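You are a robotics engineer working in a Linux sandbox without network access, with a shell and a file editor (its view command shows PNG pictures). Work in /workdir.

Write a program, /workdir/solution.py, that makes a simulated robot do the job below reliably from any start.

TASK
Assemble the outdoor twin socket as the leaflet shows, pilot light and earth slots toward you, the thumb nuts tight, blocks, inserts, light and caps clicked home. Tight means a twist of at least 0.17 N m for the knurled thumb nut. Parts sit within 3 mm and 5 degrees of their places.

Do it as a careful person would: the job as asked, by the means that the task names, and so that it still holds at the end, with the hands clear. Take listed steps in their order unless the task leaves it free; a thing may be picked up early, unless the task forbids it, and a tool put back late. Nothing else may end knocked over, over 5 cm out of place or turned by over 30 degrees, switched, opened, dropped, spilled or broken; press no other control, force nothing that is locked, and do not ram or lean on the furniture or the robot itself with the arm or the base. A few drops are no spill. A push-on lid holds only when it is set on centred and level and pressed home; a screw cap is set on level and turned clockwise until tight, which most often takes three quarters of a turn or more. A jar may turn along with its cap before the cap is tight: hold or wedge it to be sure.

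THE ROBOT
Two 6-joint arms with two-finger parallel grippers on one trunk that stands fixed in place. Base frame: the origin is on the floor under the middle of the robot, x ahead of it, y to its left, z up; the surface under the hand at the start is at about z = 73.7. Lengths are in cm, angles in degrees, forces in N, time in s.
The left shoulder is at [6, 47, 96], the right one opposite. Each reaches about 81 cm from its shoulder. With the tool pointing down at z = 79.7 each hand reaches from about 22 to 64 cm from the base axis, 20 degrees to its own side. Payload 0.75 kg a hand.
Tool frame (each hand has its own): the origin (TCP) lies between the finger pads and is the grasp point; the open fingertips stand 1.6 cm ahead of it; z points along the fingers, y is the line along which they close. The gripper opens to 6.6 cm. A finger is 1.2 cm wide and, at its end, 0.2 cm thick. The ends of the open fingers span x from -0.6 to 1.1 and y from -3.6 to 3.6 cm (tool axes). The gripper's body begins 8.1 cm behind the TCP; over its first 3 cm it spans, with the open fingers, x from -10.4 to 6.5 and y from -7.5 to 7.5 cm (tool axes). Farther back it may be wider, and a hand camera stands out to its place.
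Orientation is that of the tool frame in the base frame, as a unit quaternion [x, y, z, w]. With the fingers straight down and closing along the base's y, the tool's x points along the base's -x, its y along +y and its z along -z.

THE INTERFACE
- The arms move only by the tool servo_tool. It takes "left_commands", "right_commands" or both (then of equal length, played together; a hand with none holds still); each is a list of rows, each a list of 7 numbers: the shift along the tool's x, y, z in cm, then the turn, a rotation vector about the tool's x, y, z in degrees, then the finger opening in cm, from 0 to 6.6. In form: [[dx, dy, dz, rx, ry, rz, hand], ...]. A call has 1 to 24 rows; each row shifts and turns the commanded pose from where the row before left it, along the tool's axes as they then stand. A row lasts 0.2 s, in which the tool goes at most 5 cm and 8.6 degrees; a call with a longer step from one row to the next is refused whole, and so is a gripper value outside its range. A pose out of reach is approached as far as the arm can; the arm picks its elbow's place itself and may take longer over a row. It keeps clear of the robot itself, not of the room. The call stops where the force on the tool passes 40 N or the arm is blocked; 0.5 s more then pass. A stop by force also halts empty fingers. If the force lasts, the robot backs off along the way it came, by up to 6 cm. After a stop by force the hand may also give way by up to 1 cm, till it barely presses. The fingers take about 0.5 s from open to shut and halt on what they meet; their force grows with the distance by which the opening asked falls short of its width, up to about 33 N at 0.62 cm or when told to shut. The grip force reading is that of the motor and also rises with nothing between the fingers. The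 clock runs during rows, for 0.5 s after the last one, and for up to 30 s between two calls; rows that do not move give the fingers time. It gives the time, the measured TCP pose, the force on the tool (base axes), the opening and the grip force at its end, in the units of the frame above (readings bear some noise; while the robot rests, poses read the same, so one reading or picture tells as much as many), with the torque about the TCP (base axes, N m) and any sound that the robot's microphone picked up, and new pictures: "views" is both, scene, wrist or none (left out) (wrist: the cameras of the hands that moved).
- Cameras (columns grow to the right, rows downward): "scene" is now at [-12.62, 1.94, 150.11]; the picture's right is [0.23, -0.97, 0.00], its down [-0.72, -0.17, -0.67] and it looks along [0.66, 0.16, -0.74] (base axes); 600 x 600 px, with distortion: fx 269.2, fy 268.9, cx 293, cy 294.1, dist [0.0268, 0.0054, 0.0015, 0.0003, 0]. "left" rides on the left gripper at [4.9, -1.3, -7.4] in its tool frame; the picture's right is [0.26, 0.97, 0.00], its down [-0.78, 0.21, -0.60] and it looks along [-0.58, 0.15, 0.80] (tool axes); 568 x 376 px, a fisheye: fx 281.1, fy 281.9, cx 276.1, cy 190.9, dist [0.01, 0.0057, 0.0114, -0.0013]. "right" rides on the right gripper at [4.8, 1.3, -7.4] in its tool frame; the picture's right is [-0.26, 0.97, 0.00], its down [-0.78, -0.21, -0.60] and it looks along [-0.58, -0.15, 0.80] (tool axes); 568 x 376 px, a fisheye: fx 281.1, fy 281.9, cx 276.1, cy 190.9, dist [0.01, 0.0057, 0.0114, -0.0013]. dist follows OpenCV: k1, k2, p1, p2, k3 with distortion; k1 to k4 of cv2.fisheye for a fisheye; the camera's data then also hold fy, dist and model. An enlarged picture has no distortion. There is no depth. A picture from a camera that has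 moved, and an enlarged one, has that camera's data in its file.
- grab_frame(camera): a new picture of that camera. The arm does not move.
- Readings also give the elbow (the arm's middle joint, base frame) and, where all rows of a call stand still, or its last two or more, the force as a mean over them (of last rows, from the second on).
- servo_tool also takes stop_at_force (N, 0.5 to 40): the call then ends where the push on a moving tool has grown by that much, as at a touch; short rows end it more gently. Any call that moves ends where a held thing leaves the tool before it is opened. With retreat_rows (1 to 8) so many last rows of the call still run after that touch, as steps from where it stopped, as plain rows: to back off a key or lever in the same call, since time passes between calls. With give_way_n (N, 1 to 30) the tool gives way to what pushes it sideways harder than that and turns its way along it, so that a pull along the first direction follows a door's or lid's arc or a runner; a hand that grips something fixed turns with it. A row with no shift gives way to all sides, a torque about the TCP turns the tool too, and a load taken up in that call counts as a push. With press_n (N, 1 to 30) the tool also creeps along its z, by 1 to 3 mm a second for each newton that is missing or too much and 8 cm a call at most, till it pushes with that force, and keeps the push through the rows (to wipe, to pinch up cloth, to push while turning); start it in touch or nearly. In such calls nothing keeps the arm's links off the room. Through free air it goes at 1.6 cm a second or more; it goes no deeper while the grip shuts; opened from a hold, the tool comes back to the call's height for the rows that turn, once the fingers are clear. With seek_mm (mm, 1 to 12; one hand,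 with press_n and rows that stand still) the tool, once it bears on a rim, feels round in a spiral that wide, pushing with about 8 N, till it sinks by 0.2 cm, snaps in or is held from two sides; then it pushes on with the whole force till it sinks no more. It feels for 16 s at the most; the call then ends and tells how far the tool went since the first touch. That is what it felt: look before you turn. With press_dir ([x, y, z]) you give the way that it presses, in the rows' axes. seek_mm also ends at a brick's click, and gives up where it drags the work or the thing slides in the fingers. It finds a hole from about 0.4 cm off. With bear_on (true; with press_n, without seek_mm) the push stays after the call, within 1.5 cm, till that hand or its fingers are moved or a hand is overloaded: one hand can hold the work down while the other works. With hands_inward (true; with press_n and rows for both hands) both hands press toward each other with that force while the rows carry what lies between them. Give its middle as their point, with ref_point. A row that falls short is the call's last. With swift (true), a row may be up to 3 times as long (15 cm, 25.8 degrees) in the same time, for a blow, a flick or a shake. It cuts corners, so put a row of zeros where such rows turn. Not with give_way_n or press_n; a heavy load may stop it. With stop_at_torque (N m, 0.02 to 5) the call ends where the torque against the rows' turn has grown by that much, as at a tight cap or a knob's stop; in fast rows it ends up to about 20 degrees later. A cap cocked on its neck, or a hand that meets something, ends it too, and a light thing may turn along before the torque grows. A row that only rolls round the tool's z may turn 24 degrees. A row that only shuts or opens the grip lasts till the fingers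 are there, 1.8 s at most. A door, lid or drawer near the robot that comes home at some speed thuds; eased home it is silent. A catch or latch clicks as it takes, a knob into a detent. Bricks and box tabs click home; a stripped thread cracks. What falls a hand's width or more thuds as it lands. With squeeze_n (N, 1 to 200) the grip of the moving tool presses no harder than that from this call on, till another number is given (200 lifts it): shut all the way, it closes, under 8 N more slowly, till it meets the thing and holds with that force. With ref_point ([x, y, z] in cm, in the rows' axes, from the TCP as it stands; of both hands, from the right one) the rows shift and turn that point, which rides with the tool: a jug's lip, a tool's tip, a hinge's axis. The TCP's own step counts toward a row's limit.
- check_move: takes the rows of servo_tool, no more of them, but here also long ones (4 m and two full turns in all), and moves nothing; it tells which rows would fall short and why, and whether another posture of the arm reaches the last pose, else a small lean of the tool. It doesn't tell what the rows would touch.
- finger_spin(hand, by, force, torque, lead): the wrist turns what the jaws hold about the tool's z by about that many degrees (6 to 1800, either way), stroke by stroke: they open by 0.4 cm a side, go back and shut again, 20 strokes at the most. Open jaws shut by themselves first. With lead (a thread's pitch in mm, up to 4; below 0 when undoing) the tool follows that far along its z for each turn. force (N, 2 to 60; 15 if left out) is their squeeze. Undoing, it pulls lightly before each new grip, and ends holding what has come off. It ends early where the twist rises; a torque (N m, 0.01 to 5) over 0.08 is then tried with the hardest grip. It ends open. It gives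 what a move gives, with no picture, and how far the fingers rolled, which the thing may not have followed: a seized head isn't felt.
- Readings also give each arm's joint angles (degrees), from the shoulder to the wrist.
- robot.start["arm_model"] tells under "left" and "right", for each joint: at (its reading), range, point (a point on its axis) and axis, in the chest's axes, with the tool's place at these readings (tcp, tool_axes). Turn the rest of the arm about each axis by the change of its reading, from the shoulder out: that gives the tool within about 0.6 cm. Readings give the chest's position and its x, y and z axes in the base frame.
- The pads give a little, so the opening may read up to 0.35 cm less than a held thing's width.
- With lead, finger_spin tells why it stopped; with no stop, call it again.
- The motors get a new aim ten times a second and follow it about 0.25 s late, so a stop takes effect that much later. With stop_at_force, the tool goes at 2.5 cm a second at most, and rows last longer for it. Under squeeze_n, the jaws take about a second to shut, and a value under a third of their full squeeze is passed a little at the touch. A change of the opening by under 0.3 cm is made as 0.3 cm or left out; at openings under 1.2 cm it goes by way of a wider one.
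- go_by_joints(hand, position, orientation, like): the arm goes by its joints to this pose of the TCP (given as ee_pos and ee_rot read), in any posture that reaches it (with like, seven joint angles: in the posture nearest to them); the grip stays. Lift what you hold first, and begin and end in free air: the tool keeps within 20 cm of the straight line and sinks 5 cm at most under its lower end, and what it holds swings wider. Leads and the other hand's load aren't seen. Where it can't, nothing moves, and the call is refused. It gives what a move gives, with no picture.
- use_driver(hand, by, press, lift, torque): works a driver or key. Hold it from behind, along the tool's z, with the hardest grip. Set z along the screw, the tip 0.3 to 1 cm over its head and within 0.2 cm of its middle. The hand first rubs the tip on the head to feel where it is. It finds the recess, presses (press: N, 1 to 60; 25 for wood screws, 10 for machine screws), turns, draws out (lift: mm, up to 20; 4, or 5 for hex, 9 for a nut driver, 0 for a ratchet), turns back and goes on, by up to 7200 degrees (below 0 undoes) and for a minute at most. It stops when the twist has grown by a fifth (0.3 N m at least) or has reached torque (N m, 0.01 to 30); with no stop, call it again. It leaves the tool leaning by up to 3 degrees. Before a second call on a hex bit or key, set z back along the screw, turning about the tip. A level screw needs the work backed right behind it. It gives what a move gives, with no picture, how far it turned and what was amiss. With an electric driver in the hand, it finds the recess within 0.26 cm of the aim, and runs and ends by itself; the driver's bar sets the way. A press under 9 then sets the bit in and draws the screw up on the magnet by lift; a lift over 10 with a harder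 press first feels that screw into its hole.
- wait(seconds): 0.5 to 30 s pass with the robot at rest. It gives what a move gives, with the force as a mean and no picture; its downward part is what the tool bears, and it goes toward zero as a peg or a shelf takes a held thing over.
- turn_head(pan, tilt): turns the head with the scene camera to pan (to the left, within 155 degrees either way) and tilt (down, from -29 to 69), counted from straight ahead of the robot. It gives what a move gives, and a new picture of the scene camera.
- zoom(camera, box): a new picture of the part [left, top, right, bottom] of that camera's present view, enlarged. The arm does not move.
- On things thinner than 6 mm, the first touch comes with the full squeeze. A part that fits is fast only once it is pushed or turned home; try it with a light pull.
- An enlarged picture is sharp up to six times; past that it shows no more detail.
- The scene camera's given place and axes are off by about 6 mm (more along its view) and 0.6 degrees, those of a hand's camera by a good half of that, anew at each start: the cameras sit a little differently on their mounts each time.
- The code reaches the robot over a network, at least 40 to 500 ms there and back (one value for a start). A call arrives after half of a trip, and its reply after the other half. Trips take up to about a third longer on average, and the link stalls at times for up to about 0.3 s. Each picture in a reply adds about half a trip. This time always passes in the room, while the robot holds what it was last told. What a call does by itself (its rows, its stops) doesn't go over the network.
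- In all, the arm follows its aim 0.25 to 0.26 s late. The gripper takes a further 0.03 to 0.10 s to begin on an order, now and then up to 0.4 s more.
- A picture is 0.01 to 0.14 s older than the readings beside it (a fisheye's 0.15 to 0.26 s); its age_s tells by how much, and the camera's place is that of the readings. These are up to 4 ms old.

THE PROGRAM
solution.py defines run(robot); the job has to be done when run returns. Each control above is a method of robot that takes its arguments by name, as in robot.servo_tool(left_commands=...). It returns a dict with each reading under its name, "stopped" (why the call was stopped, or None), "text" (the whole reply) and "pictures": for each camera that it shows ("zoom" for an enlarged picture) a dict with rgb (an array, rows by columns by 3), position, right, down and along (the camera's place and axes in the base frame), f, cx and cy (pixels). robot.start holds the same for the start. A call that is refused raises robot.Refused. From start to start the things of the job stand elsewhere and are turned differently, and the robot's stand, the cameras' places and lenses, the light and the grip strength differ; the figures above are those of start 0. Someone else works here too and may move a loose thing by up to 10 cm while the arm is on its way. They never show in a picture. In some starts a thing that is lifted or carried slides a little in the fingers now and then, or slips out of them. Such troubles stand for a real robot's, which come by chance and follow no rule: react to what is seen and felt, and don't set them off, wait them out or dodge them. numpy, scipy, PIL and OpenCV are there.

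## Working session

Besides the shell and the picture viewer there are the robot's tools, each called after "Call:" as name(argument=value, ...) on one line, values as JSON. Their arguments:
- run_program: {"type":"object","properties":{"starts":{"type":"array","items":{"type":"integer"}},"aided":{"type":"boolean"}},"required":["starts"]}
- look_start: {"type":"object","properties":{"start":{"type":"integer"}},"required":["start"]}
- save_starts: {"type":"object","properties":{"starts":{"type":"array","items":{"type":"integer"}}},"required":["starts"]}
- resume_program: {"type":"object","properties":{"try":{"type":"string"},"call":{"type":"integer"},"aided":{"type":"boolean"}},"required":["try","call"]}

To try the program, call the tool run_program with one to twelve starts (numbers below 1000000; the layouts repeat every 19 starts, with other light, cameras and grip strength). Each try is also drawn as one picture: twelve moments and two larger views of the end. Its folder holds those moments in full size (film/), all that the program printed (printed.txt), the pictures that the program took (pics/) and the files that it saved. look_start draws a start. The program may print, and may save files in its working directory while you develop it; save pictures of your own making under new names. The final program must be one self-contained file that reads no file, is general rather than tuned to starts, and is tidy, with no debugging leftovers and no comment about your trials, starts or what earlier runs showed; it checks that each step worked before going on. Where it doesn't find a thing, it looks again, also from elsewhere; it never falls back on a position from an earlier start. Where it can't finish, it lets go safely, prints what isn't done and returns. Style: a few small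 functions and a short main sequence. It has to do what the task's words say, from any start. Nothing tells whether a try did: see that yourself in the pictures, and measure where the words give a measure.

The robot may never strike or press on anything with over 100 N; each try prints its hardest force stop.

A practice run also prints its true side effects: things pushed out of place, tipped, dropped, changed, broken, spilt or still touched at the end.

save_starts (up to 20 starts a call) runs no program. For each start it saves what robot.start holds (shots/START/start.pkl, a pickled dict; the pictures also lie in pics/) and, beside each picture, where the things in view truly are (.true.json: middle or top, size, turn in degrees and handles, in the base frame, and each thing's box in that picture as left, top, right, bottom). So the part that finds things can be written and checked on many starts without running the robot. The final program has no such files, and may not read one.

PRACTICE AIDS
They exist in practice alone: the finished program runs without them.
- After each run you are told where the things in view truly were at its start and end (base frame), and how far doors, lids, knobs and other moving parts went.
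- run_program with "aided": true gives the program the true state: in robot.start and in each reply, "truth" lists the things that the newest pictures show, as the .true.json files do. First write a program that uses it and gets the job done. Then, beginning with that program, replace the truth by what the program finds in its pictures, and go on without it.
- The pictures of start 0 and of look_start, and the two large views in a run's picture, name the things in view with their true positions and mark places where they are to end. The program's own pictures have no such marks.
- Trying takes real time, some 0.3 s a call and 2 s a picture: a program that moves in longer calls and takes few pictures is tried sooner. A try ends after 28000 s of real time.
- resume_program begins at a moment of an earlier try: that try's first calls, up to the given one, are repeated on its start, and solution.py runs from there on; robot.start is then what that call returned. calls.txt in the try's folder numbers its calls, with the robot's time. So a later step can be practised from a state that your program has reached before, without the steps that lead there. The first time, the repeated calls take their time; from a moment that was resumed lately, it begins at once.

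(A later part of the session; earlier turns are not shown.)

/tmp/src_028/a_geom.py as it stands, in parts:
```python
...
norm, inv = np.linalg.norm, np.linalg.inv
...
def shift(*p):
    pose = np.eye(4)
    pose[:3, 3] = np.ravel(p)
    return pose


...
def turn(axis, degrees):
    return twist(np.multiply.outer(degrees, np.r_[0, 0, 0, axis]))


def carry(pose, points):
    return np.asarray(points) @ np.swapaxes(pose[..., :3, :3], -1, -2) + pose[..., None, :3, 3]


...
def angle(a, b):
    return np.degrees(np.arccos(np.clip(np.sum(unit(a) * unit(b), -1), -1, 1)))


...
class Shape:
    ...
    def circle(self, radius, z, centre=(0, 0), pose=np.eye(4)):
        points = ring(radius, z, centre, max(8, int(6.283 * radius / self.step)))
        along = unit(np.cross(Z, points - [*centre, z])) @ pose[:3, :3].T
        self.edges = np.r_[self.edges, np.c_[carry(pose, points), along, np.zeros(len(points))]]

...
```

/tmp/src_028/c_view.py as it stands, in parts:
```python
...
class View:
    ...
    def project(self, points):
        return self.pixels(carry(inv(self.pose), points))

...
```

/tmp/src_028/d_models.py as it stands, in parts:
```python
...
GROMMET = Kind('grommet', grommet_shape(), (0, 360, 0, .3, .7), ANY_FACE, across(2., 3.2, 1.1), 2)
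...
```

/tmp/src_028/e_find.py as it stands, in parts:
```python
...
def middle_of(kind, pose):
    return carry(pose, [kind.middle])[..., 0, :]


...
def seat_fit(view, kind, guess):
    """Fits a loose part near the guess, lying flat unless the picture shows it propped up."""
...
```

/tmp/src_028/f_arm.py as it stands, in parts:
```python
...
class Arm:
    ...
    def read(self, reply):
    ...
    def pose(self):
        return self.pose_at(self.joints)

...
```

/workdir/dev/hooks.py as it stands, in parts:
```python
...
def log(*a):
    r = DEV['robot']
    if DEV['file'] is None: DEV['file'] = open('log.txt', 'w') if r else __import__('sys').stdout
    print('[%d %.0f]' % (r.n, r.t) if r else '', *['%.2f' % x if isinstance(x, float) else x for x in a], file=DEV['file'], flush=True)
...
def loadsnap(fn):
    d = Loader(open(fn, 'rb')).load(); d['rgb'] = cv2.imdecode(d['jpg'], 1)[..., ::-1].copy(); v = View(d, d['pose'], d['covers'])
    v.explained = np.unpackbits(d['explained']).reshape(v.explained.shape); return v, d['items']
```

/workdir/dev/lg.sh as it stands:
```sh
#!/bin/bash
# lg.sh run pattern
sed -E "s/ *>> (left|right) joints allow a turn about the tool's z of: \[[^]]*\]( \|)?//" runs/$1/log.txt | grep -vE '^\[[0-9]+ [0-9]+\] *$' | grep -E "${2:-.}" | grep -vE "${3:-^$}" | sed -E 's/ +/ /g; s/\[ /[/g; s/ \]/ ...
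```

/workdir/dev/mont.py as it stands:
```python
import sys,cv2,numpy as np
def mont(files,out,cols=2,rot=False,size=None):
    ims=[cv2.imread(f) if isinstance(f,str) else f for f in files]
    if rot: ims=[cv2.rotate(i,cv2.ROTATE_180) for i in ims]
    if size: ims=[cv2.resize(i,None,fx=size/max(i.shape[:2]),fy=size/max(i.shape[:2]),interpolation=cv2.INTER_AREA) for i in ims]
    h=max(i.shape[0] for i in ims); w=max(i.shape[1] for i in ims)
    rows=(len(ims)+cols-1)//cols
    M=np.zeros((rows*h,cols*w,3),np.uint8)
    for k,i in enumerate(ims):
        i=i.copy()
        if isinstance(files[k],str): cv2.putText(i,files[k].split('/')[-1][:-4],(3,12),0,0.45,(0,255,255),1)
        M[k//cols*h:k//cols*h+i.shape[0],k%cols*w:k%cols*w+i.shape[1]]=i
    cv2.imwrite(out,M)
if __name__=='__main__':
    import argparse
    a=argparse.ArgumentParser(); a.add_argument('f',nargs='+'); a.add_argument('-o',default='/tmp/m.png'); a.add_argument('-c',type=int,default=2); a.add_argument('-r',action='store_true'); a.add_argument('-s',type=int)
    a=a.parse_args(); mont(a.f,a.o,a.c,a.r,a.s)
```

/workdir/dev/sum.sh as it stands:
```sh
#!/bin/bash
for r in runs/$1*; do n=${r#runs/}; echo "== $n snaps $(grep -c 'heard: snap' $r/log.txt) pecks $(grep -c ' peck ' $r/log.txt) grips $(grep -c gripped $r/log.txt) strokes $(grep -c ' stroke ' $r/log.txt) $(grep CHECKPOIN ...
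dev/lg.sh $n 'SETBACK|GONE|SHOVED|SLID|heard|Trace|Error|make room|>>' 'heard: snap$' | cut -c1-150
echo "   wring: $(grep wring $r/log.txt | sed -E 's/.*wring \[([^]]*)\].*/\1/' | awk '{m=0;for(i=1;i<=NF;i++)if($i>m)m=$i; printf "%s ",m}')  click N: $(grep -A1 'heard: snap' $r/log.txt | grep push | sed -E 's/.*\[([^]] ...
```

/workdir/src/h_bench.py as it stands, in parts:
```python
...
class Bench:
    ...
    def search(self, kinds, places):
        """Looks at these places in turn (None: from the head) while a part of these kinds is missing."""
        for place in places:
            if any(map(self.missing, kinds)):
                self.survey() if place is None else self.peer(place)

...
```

```bash
cd /workdir; dev/sum.sh 029 | uniq -f2 | cut -c1-170
```

```text
== 029_start105 snaps 3 pecks 12 grips 22 strokes 52 [1077 2176] CHECKPOINT 10 nut cpu 228
[560 1112] >> stopped in row 21 (left hand): the torque grew by the amount asked; the commanded pose is now the measured one
[717 1446] >> stopped in row 3 (right hand): the torque grew by the amount asked; the commanded pose is now the measured one
[768 1537] >> stopped in row 11 (left hand): the held thing left the tool; the commanded pose is now the measured one
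[768 1537] SETBACK stopped in row 11 (left hand): the held thing left the tool; the commanded pose is now the measured one 
[840 1679] SETBACK it is not where it was 
[851 1691] GONE nut [-20.11 14.95 0.03] False
[967 1939] #287_held 0.75 [-0.11 0. 0.06 -0.61 -6.84 0.87] n 73 w 2.06 SLID
[1065 2157] >> stopped in row 4 (left hand): the torque grew by the amount asked; the commanded pose is now the measured one
[1147 2324] SETBACK it is not to be seen 
[1222 2479] SETBACK it is not where it was 
[1321 2639] GONE nut [-21.8 -25.06 -0.02] False
[1412 2832] SETBACK it is not where it was 
[1486 2987] SETBACK it is not to be seen 
[1528 3067] SETBACK it is not in the fingers 
[1540 3082] GONE nut [-22.56 -24.7 0.13] True
[1685 3383] SETBACK it is not to be seen 
   wring: 0.36 0.28 0.26   click N: 15 17 23 
== 029_start114 snaps 8 pecks 21 grips 26 strokes 40 [928 1753] CHECKPOINT 15 cap cpu 174
[468 852] >> stopped in row 15 (left hand): the torque grew by the amount asked; the commanded pose is now the measured one
[577 1078] >> stopped in row 5 (left hand): the torque grew by the amount asked; the commanded pose is now the measured one
[621 1158] >> stopped in row 5 (left hand): the held thing left the tool; the commanded pose is now the measured one
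[621 1158] SETBACK stopped in row 5 (left hand): the held thing left the tool; the commanded pose is now the measured one 
[634 1172] GONE nut [-15. -17.27 3.17] True
[699 1329] >> stopped in row 20 (left hand): the torque grew by the amount asked; the commanded pose is now the measured one
   wring: 0.29 0.34 0.3 0.31   click N: 17 21 14 21 23 16 16 23 
== 029_start115 snaps 8 pecks 18 grips 27 strokes 55 [1084 1972] CHECKPOINT 15 cap cpu 209
[460 830] >> stopped in row 16 (left hand): the torque grew by the amount asked; the commanded pose is now the measured one
[598 1100] >> stopped in row 10 (right hand): the torque grew by the amount asked; the commanded pose is now the measured one
[630 1139] SETBACK it is not where it was 
[724 1335] >> stopped in row 3 (left hand): the torque grew by the amount asked; the commanded pose is now the measured one
[830 1545] >> stopped in row 9 (right hand): the torque grew by the amount asked; the commanded pose is now the measured one
[925 1698] SETBACK it is not in the fingers 
[934 1711] GONE light [-6.11 -26.19 1.19] True
[944 1732] SETBACK it is not in the fingers 
[953 1745] GONE light [-6.01 -26.28 1.17] True
[963 1765] SETBACK it is not in the fingers 
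[972 1779] GONE light [-5.99 -26.36 1.22] True
   wring: 0.32 0.35 0.36 0.27   click N: 21 20 20 22 20 22 18 16 
== 029_start117 snaps 8 pecks 29 grips 24 strokes 58 [1009 1814] CHECKPOINT 15 cap cpu 188
[450 798] >> stopped in row 21 (left hand): the torque grew by the amount asked; the commanded pose is now the measured one
[584 1062] >> stopped in row 4 (right hand): the torque grew by the amount asked; the commanded pose is now the measured one
[718 1315] >> stopped in row 12 (left hand): the torque grew by the amount asked; the commanded pose is now the measured one
[744 1360] #230_held 0.80 [-0.01 0. 0. 0.23 2.31 -0.09] n 67 w 2.05 SLID
[819 1512] >> stopped in row 4 (right hand): the torque grew by the amount asked; the commanded pose is now the measured one
   wring: 0.31 0.32 0.33 0.35   click N: 18 20 21 22 20 14 20 16 
== 029_start118 snaps 8 pecks 18 grips 24 strokes 61 [981 2224] CHECKPOINT 15 cap cpu 196
[78 211] #028_held 0.92 [0.12 0.01 -0.01 -8.87 -0.23 11.4] n 138 w 3.29 SLID
[419 916] >> stopped in row 3 (left hand): the torque grew by the amount asked; the commanded pose is now the measured one
[466 1047] >> stopped in row 14 (left hand): the torque grew by the amount asked; the commanded pose is now the measured one
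[622 1403] >> stopped in row 3 (right hand): the torque grew by the amount asked; the commanded pose is now the measured one
[714 1640] >> stopped in row 3 (left hand): the torque grew by the amount asked; the commanded pose is now the measured one
[742 1694] #231_held 0.83 [-0.4 0.03 0.04 -0.5 -9.31 0.19] n 65 w 2.03 SLID
[746 1703] >> stopped in row 4 (right hand): the torque grew by the amount asked; the commanded pose is now the measured one
[830 1915] >> stopped in row 5 (right hand): the torque grew by the amount asked; the commanded pose is now the measured one
   wring: 0.37 0.36 0.39 0.4   click N: 19 23 22 20 21 15 16 22 
== 029_start119 snaps 8 pecks 17 grips 29 strokes 51 [1041 2030] CHECKPOINT 15 cap cpu 192
[529 1008] >> stopped in row 18 (left hand): the torque grew by the amount asked; the commanded pose is now the measured one
[659 1295] >> stopped in row 3 (right hand): the torque grew by the amount asked; the commanded pose is now the measured one
[788 1560] >> stopped in row 7 (left hand): the torque grew by the amount asked; the commanded pose is now the measured one
[876 1759] >> stopped in row 21 (right hand): the torque grew by the amount asked; the commanded pose is now the measured one
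   wring: 0.35 0.27 0.31 0.27   click N: 21 23 23 24 24 15 21 22 
== 029_start120 snaps 8 pecks 22 grips 23 strokes 42 [893 1642] CHECKPOINT 15 cap cpu 166
[467 835] >> stopped in row 18 (left hand): the torque grew by the amount asked; the commanded pose is now the measured one
[577 1056] >> stopped in row 8 (right hand): the torque grew by the amount asked; the commanded pose is now the measured one
[680 1268] >> stopped in row 3 (left hand): the torque grew by the amount asked; the commanded pose is now the measured one
[691 1283] >> stopped in row 3 (left hand): the held thing left the tool; the commanded pose is now the measured one
[763 1446] >> stopped in row 3 (right hand): the torque grew by the amount asked; the commanded pose is now the measured one
   wring: 0.3 0.31 0.27 0.24   click N: 24 15 16 18 21 16 17 
== 029_start97 snaps 3 pecks 21 grips 7 strokes 0 [285 518] CHECKPOINT 3 grommet cpu 100
[388 693] SETBACK it does not go home 
   wring:   click N: 17 14 21 
```

```bash
cd /workdir && dev/lg.sh 029_start97 . 'settle|_box' | awk -F'[][ ]' '$2>=285 && $2<=400' | cut -c1-150 | head -70
```

```text
[285 518] #092_inspect green block 0.63 282 0.23 [0. 0.05 -0.22 -0.78 0.63 -0.18]
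[285 518] STEP 2 True
[285 518] CHECKPOINT 3 grommet cpu 100
[288 526] #093_examine grommet tilt 90 [0.42 0.76 0.38 0.71 0.23 0.59]
[291 532] #094_examine grommet tilt 90 [0.88 0.85 0.82 0.76 0.56 0.71]
[291 532] plan right cost 16.3 take 2.0 w 1.10 tilt 39 skew [-0. 0. -0.] [42. 35. 114. -31. 62. -25.]
[296 543] #095_pick 0.80 178 [0.03 -0.02 0.02 0.05 0.01 0.01]
[299 548] gripped 0.98 of 1.10 force 33.00 off [0.03 0. 0.05 -0. 0.27 -0.]
[301 550] #096_held 0.83 [0.03 -0.01 -0.05 0.52 -0.5 0.25] n 144 w 0.98 
[301 550] place 41 2 14.28 [-10. -1. 0. 0. 0. 90.] [73. 57. 68. -58. 62. 115.]
[305 558] #097_held 0.83 [-0. 0. 0.01 -0.14 -0.3 -0.18] n 143 w 0.98 
[307 561] put [0.07 0. 0.07]
[308 562] limp [-9.79 -0.98 1.95] [-0.4 -1. 0.5] [-0.12 0.07 -0.05]
[314 571] #098_examine grommet tilt 0 [0.41 0.74 0.39 0.7 0.38 0.7]
[317 578] #099_examine grommet tilt 0 [0.79 0.84 0.73 0.76 0.61 0.54]
[317 578] plan left cost 2.6 take 0.5 w 1.10 tilt 5 skew [0. 0. 0.] [-56. 52. 61. 3. 63. -46.]
[324 597] #100_pick 0.81 242 [0.06 -0.11 -0.04 -0.14 -0.06 0.03]
[327 602] gripped 1.00 of 1.10 force 32.70 off [0.05 0. 0.05 -0. 0.16 -0.]
[329 604] #101_held 0.83 [0.02 -0.03 -0.02 2.24 0.24 0.03] n 158 w 1.00 
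[329 604] place 0 2 2.18 [0. 8.35 2.7 0. 0. 90.] [-43. 55. 50. 4. 71. -33.]
[333 610] #102_held 0.78 [0.01 0. -0.02 -0.45 0.01 0.07] n 159 w 1.00 
[335 614] peck [0.04 -0.07 -0.01] [-0.04 -0.2 -0.26] [-4.3 3.8 5.4]
[337 617] peck [-0.04 -0.01 -0.31] [-0.03 -0.51 -0.05] [-2.5 2.2 0.8]
[338 617] #104_held 0.86 [-0. 0.01 0.01 -0.44 0. -0.11] n 142 w 1.00 
[338 617] seen [0.03 0.03 -0.29 -0.04 -0.94 0.1] -0.28
[340 622] push 6 [0.04 8.35 4.92] [-2.3 2.6 8.7] 1.00
[341 624] push 11 [0.04 8.36 4.9] [-0.4 -0.2 14.9] 1.00
[342 625] eased [0.03 8.35 4.92] [2.8 -3.6 9.5] [0.08 0.23 -0.03]
[343 626] limp [0.03 8.35 4.93] [2.8 -1.9 2.1] [0.07 0.11 -0.08]
[346 629] #107_inspect grommet 0.81 200 0.40 [0.01 -0.01 0.34 -0.08 0.05 0.01]
[346 629] go over [0.39 1.77]
[352 638] push 6 [0.02 8.4 6.04] [-1.3 2.5 6.3] 0.56
[353 640] push 11 [0.02 8.4 6.01] [3.4 -1.2 16.8] 0.56
[354 641] eased [0.02 8.38 6.04] [-0.3 0.7 6.6] [0.06 0.01 0.02]
[357 645] #110_inspect grommet 0.86 242 0.48 [-0.02 0.02 0.36 0.15 -0.17 0.08]
[357 645] go over [0.39 1.75]
[362 653] push 6 [-0.08 8.46 6.01] [-2.3 2.9 7.8] 0.54
[363 654] push 11 [-0.07 8.46 5.98] [2.4 -2.1 17.3] 0.54
[364 656] eased [-0.09 8.47 6.01] [-1.9 1.2 6.2] [-0.05 -0.09 0.03]
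[367 660] #113_inspect grommet 0.83 243 0.46 [-0.03 0.04 0.35 0.09 -0.03 0.07]
[367 660] go over [0.39 1.75]
[372 668] push 6 [0.03 8.3 6.05] [0.4 1. 9.4] 0.52
[373 669] push 11 [0.05 8.37 6.01] [-1. 1.7 19.] 0.52
[374 671] eased [0.04 8.36 6.03] [-0.5 -0.2 7.] [0.04 0.08 0.01]
[377 675] #116_inspect grommet 0.86 224 0.46 [-0.04 0.04 0.36 0.04 0.06 0.12]
[377 675] go over [0.39 1.75]
[384 686] push 6 [-0.07 8.27 6.05] [0. 0.8 6.8] 0.68
[385 687] push 11 [-0.04 8.28 6.03] [-2.4 1. 17.2] 0.68
[386 688] eased [-0.06 8.28 6.05] [0.1 0.3 5.5] [0.08 0.08 -0.02]
[388 693] SETBACK it does not go home 
```

```bash
cd /workdir && dev/lg.sh 029_start105 . 'settle|_box' | awk -F'[][ ]' '$2>=725 && $2<=965' | cut -c1-150 | head -80
```

```text
[727 1461] wring [0.12 0.28 0.11 0.28 0.16] 2.08
[727 1461] stroke False True [-0.02 0.03 -0.19 0.07 -0.31 -74.56] [-3.4 -5.7 0.2] [0.13 0.06 0.16] 2.08
[729 1465] STEP 8 True
[729 1465] CHECKPOINT 9 nut cpu 169
[733 1471] #227_examine nut tilt 0 [0.39 0.74 0.18 0.44 0.17 0.55]
[733 1471] plan right cost 15.9 take 0.6 w 2.20 tilt 11 skew [0. 0. 0.] [20. 55. 59. 2. 55. -14.]
[737 1478] #228_pick 0.68 95 [-0.04 0.03 -0.01 0.03 0.17 -0.]
[740 1483] gripped 2.08 of 2.20 force 32.80 off [0.07 -0. -0.02 -0. -0.09 0.]
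[742 1485] #229_held 0.79 [-0.11 -0.01 -0.01 -0.32 -0.96 0.08] n 70 w 2.08 
[742 1485] place 25 24 15.27 [-15. -0.01 0. 0. 0. 30.] [60. 54. 60. -1. 56. -3.]
[746 1493] #230_held 0.78 [-0. 0.01 -0. -0.27 -0.25 0.04] n 69 w 2.08 
[748 1496] put [0.2 0.03 -0.23]
[749 1497] limp [-14.91 -0.12 0.38] [-0.7 0.1 1.1] [-0.01 0.03 0.]
[757 1518] #231_examine nut tilt 0 [0.43 0.81 0.21 0.59 0.2 0.45]
[757 1518] plan left cost 10.0 take 0.8 w 2.20 tilt 17 skew [-0. 0. -0.] [-55. 39. 93. -2. 30. 6.]
[761 1525] #232_pick 0.77 104 [0.05 0.03 -0.03 0.13 0.11 0.01]
[764 1530] gripped 2.06 of 2.20 force 32.50 off [0. 0. -0.01 -0. -0.02 -0.]
[766 1532] #233_held 0.87 [-0.08 0.02 -0.15 0.27 0.07 -0.09] n 72 w 2.06 
[766 1532] place 5 24 9.26 [4.1 7.6 7.1 0. 0. 75.] [-42. 51. 53. 17. 66. -63.]
[768 1537] >> stopped in row 11 (left hand): the held thing left the tool; the commanded pose is now the measured one
[768 1537] SETBACK stopped in row 11 (left hand): the held thing left the tool; the commanded pose is now the measured one 
[769 1538] limp [3.98 7.48 11.81] [0.1 0. 0.6] [-0.02 0.01 0.]
[785 1562] #235_inspect nut 0.30 92 -0.13 [-0.16 0.19 -0.5 -2.12 -1.3 0.]
[787 1565] #236_peer [4.01 7.51 11.96]
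[801 1587] #237_peer (11, -5, 0)
[807 1603] #238_peer (11, 6, 0)
[810 1609] #239_peer (-14, -16, 0)
[815 1625] #240_peer (-1, -16, 0)
[817 1628] #241_peer (12, -16, 0)
[819 1633] #242_peer (-14, -29, 0)
[821 1636] #243_peer (-1, -29, 0)
[823 1641] #244_peer (12, -29, 0)
[825 1645] #245_peer (-14, -42, 0)
[827 1648] #246_peer (-1, -42, 0)
[829 1650] #247_peer (12, -42, 0)
[831 1655] #248_peer (-14, -3, 0)
[833 1658] #249_peer (-1, -3, 0)
[835 1663] #250_peer (12, -3, 0)
[840 1679] found nut [-20.11 14.95 0.03] tilt 93 score 0.31
[840 1679] #251_peer (-14, 10, 0)
[840 1679] SETBACK it is not where it was 
[851 1691] GONE nut [-20.11 14.95 0.03] False
[854 1702] #252_peer [-20.11 14.95 0.03]
[868 1724] #253_peer (11, -5, 0)
[873 1740] #254_peer (11, 6, 0)
[876 1745] #255_peer (-14, -16, 0)
[881 1762] #256_peer (-1, -16, 0)
[883 1765] #257_peer (12, -16, 0)
[885 1770] #258_peer (-14, -29, 0)
[887 1773] #259_peer (-1, -29, 0)
[889 1777] #260_peer (12, -29, 0)
[891 1782] #261_peer (-14, -42, 0)
[893 1786] #262_peer (-1, -42, 0)
[895 1790] #263_peer (12, -42, 0)
[897 1795] #264_peer (-14, -3, 0)
[899 1798] #265_peer (-1, -3, 0)
[901 1803] #266_peer (12, -3, 0)
[906 1819] #267_peer (-14, 10, 0)
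[908 1822] #268_peer (-1, 10, 0)
[910 1827] #269_peer (12, 10, 0)
[912 1831] #270_peer (-14, 23, 0)
[914 1834] #271_peer (-1, 23, 0)
[916 1838] #272_peer (12, 23, 0)
[918 1843] #273_peer (-14, 36, 0)
[920 1846] #274_peer (-1, 36, 0)
[922 1851] #275_peer (12, 36, 0)
[926 1863] #276_examine nut tilt 0 [0.39 0.75 0.19 0.45 0.16 0.52]
[926 1863] plan right cost 15.7 take 0.2 w 2.20 tilt 11 skew [0. 0. -0.] [23. 51. 67. 1. 75. 4.]
[928 1869] #277_pick 0.66 86 [0.04 -0.01 -0.02 0.12 0.02 0.01]
[931 1874] gripped 2.04 of 2.20 force 33.50 off [-0.08 -0. 0.01 -0. 0.2 0.]
[933 1876] #278_held 0.69 [0.06 0. -0.05 0.24 0.62 0.05] n 71 w 2.04 
[933 1876] place 24 24 15.48 [-15. -0. 0. 0. 0. 0.] [57. 56. 57. 9. 60. 124.]
[937 1884] #279_held 0.68 [-0.05 -0.02 0.11 -0.26 2.23 -0.07] n 71 w 2.04 
[939 1887] put [0.06 0.03 -0.18]
[940 1888] limp [-14.9 -0.05 0.62] [-1.8 -2.2 -0.7] [0.04 0.01 0.03]
[948 1909] #280_examine nut tilt 0 [0.43 0.79 0.27 0.79 0.2 0.46]
[948 1909] plan left cost 10.4 take 1.1 w 2.20 tilt 17 skew [-0. 0. -0.] [-61. 41. 89. 21. 39. -61.]
[952 1917] #281_pick 0.71 104 [0.03 0.01 -0.01 0.07 -0.04 -0.02]
[955 1922] gripped 2.04 of 2.20 force 33.50 off [0.11 0. 0.09 -0. 0.21 0.]
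[957 1924] #282_held 0.83 [-0.02 0.02 -0.05 0.1 0.58 -0.05] n 64 w 2.04 
```

```bash
cd /workdir && S=runs/029_start97/snaps; python dev/mont.py $S/093*.jpg $S/094*.jpg $S/096*.jpg $S/098*.jpg $S/099*.jpg $S/110*.jpg -c 3 -s 500
```

```text
(no output)
```

View /tmp/m.png

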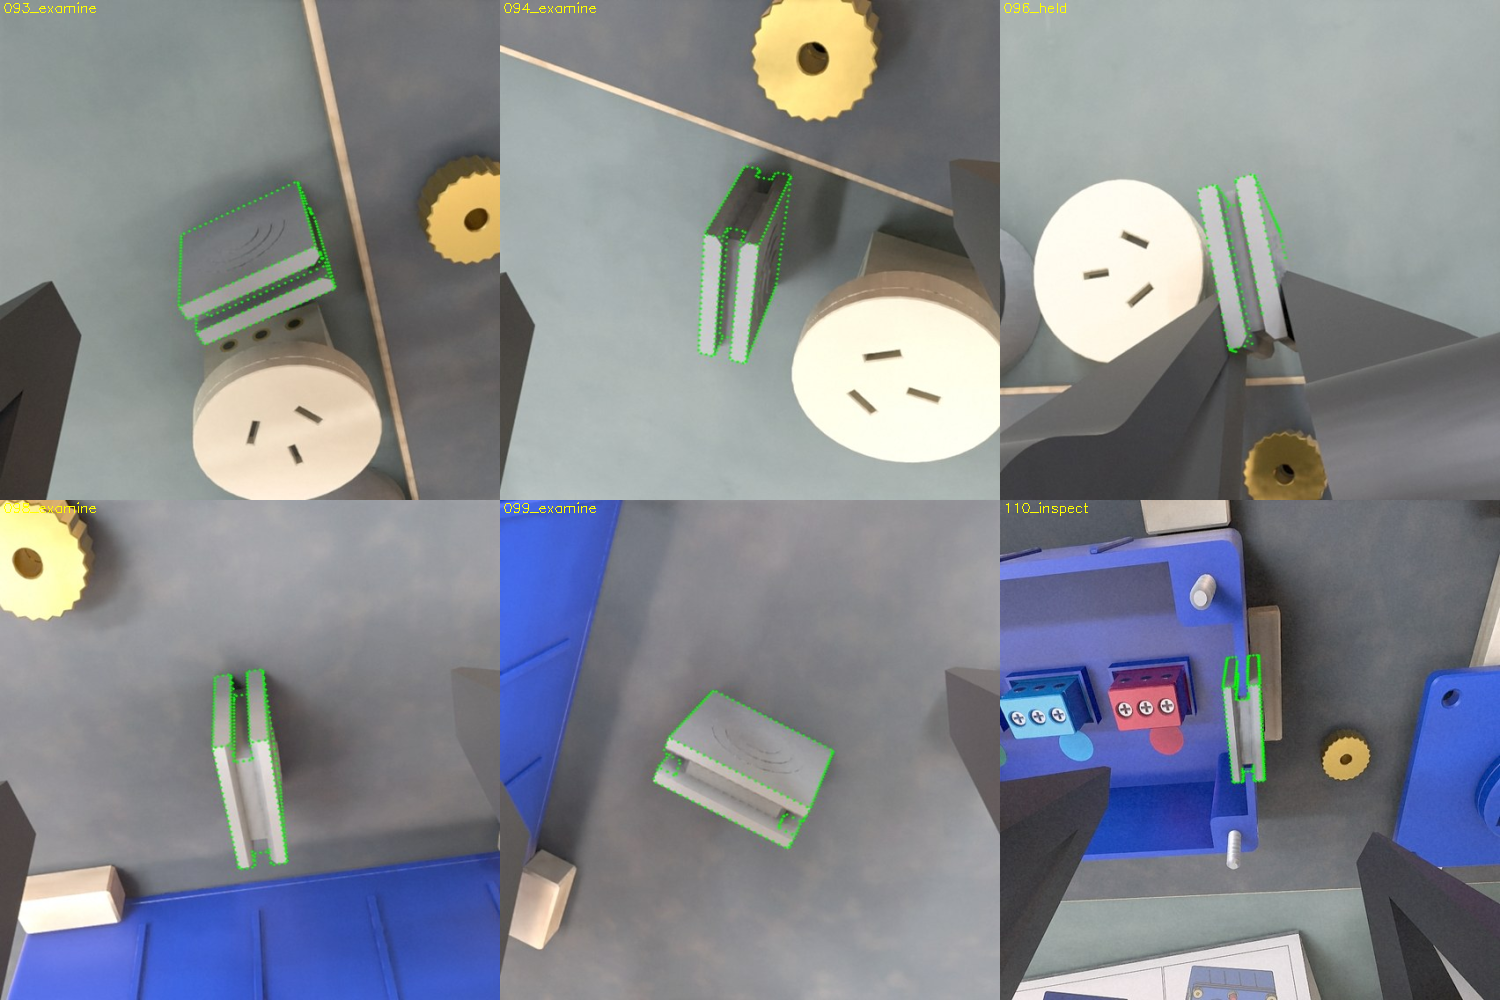

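```bash
cd /workdir && cat dev/env.py; cat > dev/t_grom.py <<'E'
import sys,glob,re
exec(open('dev/env.py').read())
def cases():
    for fn in sorted(glob.glob('runs/02[2-9]*/log.txt')+glob.glob('runs/03*/log.txt')):
        seq=[]
        for l in list(open(fn))+['#x']:
            m=re.search(r'#(\d+_examine) grommet',l)
            if m: seq.append(fn[:-7]+'snaps/'+m.group(1)+'.pkl')
            elif seq and '#' in l:
                yield seq; seq=[]
K=GROMMET
spins=shift(K.middle)@turn(X,[0,90,180,270])@shift(-K.middle)
if __name__=='__main__':
  out=[]
  for seq in cases():
    try: true=loadsnap(seq[-1])[1][0][1]
    except Exception as e: continue
    if '029_start97' in seq[0]: true=true@spins[2]
    for fn in seq:
        v,it=loadsnap(fn); p=it[0][1]
        t=true.copy(); t[:3,3]+=middle_of(K,p)-middle_of(K,t)
        fs=[seat_fit(v,K,t@s) for s in spins]
        out.append((fn,t,[(f.score,f.match,f.count,f.proof) for f in fs]))
  pickle.dump(out,open('/tmp/grom.pkl','wb'))
  A=np.array([o[2] for o in out]); print(A.shape)
  ds=A[:,0,0]-A[:,1:,0].max(1); dp=A[:,0,3]/A[:,1:,3].max(1)
  print('score',np.sort(ds)[:25]); print('proof',np.sort(dp)[:25]); print(np.median(ds),np.median(dp))
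  for i in np.argsort(dp)[:14]: print(out[i][0][5:-4], 'tilt %d'%angle(out[i][1][:3,2],Z), A[i,:,0], A[i,:,3].round())
E
time python dev/t_grom.py
```

```text
import glob
for _f in sorted(glob.glob('/workdir/src/*.py'))+['/workdir/dev/hooks.py','/workdir/dev/tools.py']:
    exec(compile(open(_f).read(),_f,'exec'))
(133, 4, 4)
score [-0.035 -0.028 -0.022 -0.014 -0.012 -0.009 -0.008 -0.006 -0.002 -0.     0.     0.     0.005  0.007  0.021  0.028  0.032  0.033  0.04   0.046  0.054  0.072  0.072  0.084
  0.084]
proof [0.233 0.912 0.928 0.949 0.955 0.964 0.964 0.998 1.004 1.005 1.006 1.006 1.009 1.012 1.024 1.028 1.035 1.068 1.09  1.099 1.1   1.1   1.151 1.18  1.192]
0.09962493179219861 1.2485286884287474
022_start23/snaps/084_examine tilt 0 [-0.001 -0.09  -0.127 -0.055] [2. 0. 0. 7.]
029_start119/snaps/091_examine tilt 89 [0.323 0.192 0.358 0.195] [83. 70. 91. 70.]
029_start97/snaps/094_examine tilt 89 [0.44  0.332 0.468 0.365] [114.  87. 123.  97.]
023_start24/snaps/098_examine tilt 89 [0.312 0.229 0.324 0.188] [ 98.  75. 103.  66.]
024_start95/snaps/078_examine tilt 89 [0.365 0.291 0.367 0.286] [107. 102. 112. 105.]
024_start97/snaps/082_examine tilt 89 [0.439 0.321 0.453 0.295] [119.  91. 123.  80.]
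023_start24/snaps/099_examine tilt 89 [0.377 0.278 0.385 0.21 ] [114.  87. 118.  71.]
029_start97/snaps/093_examine tilt 89 [0.387 0.199 0.396 0.229] [115.  56. 115.  75.]
024_start95/snaps/079_examine tilt 89 [0.328 0.248 0.328 0.226] [105.  72. 105.  66.]
024_start95/snaps/080_examine tilt 89 [0.417 0.231 0.417 0.277] [109.  51. 108.  66.]
029_start119/snaps/090_examine tilt 89 [0.396 0.234 0.396 0.299] [103.  77. 103.  78.]
029_start114/snaps/080_examine tilt 90 [0.379 0.28  0.372 0.247] [100.  74. 100.  63.]
029_start97/snaps/098_examine tilt 179 [0.386 0.363 0.387 0.392] [93. 90. 90. 93.]
024_start97/snaps/081_examine tilt 89 [0.399 0.258 0.394 0.235] [109.  81. 108.  62.]
real	1m25.699s
user	1m25.231s
sys	0m0.316s
```

```bash
cd /workdir && cat > /tmp/g2.py <<'E'
exec(open('dev/env.py').read())
out=pickle.load(open('/tmp/grom.pkl','rb')); K=GROMMET
names=['029_start97/snaps/093','029_start97/snaps/094','029_start97/snaps/098','029_start97/snaps/099','029_start119/snaps/091','024_start95/snaps/079','024_start97/snaps/082','029_start114/snaps/080']
ims=[]
sel=[o for o in out if any(n in o[0] for n in names)]+[o for o in out if angle(o[1][:3,2],Z)<5][20:60:10]
for fn,t,_ in sel:
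    v,it=loadsnap(fn); c=v.project([middle_of(K,t)])[0]; r=v.f*2.4/norm(middle_of(K,t)-v.pose[:3,3])
    M=np.array([[1,0,r-c[0]],[0,1,r-c[1]]])*(200/r)
    im=cv2.warpAffine(v.rgb[...,::-1],M,(400,400),flags=cv2.INTER_CUBIC)
    im=cv2.normalize(im,None,0,255,cv2.NORM_MINMAX)
    u=v.project(carry(t,[[0,0,3.6]]))[0]; cv2.circle(im,tuple((M@[*u,1]).astype(int).tolist()),4,(0,0,255),-1)
    cv2.putText(im,fn[5:-12],(2,12),0,.45,(0,255,255)); ims.append(im)
cv2.imwrite('/tmp/m.png',np.vstack([np.hstack(ims[i:i+4]) for i in range(0,12,4)]))
E
python /tmp/g2.py
```

```text
(no output)
```

View /tmp/m.png

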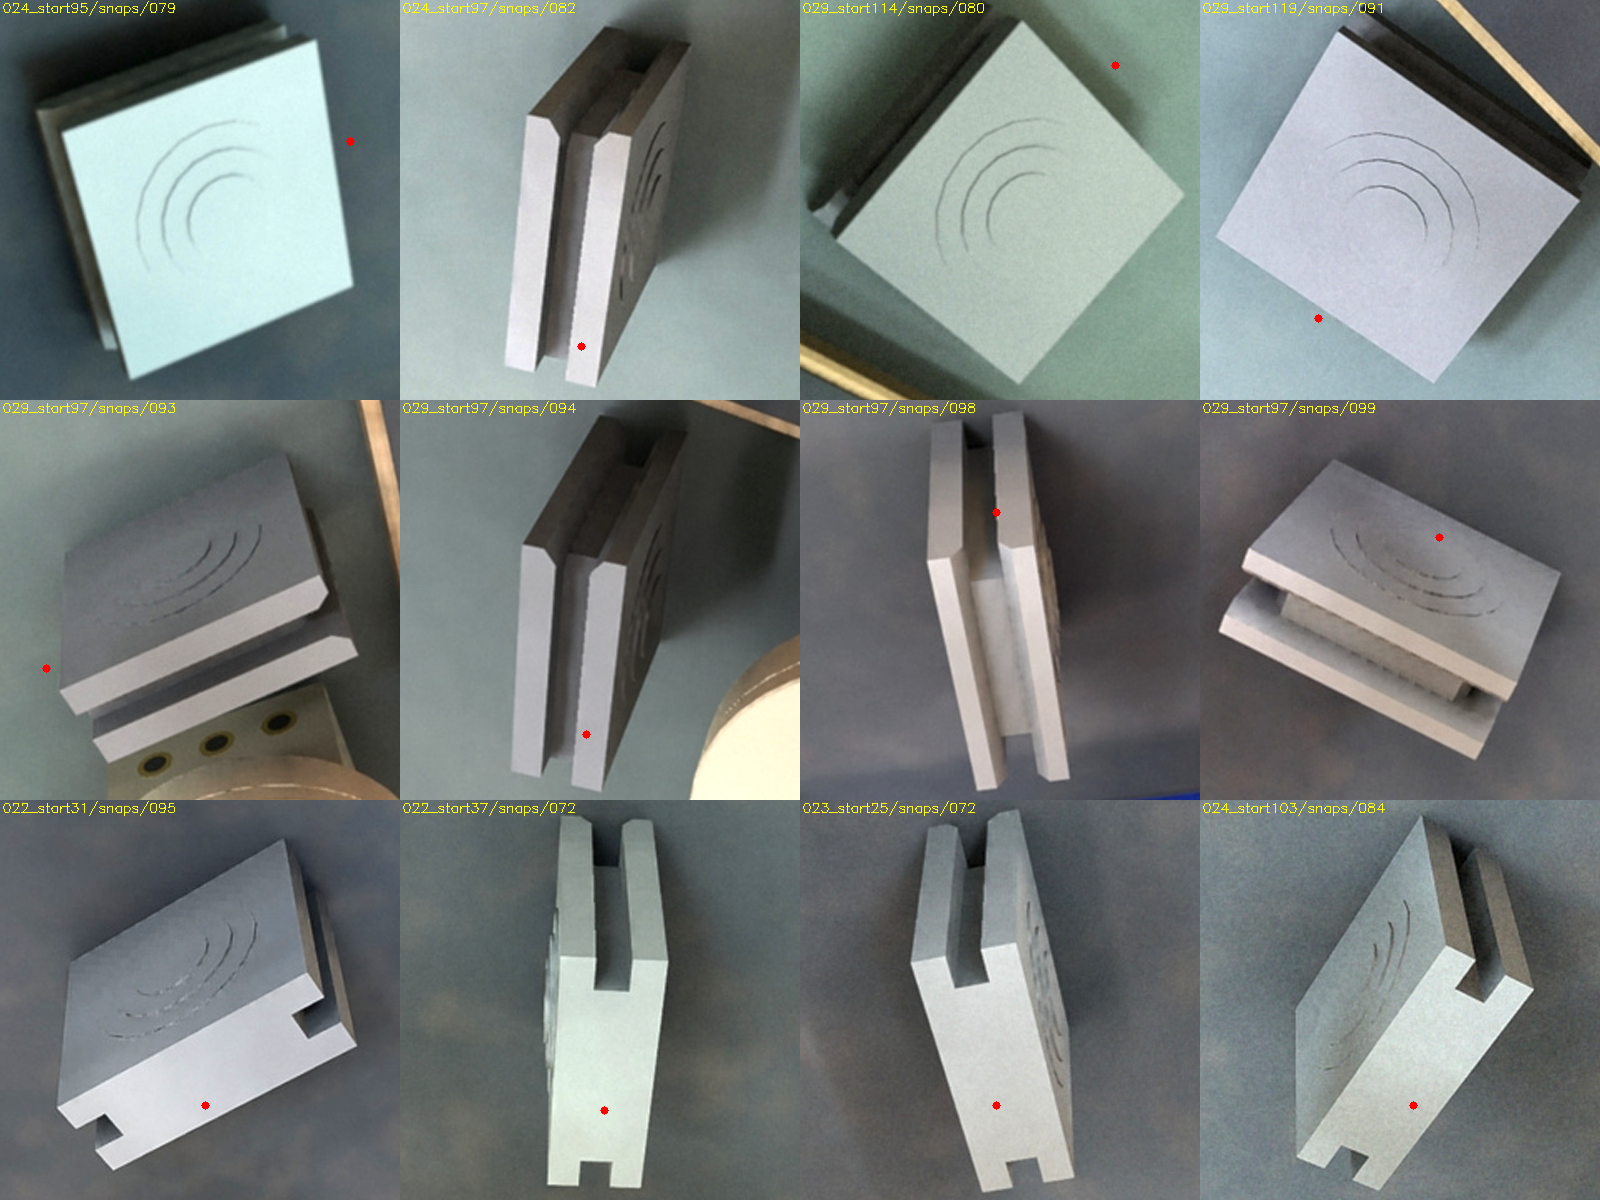

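```bash
cd /workdir && ls runs/029_start105 runs/029_start105/film; S=runs/029_start105/snaps; python dev/mont.py $S/236*.jpg $S/238*.jpg $S/268*.jpg $S/269*.jpg $S/272*.jpg $S/275*.jpg -c 3 -s 500
```

```text
runs/029_start105:
calls.txt
film
film.png
log.txt
pics
printed.txt
snaps
solution.py
state

runs/029_start105/film:
00_0s.png
01_81s.png
02_170s.png
03_311s.png
04_482s.png
05_903s.png
06_1122s.png
07_1534s.png
08_1890s.png
09_2327s.png
10_3181s.png
11_3394s.png
```

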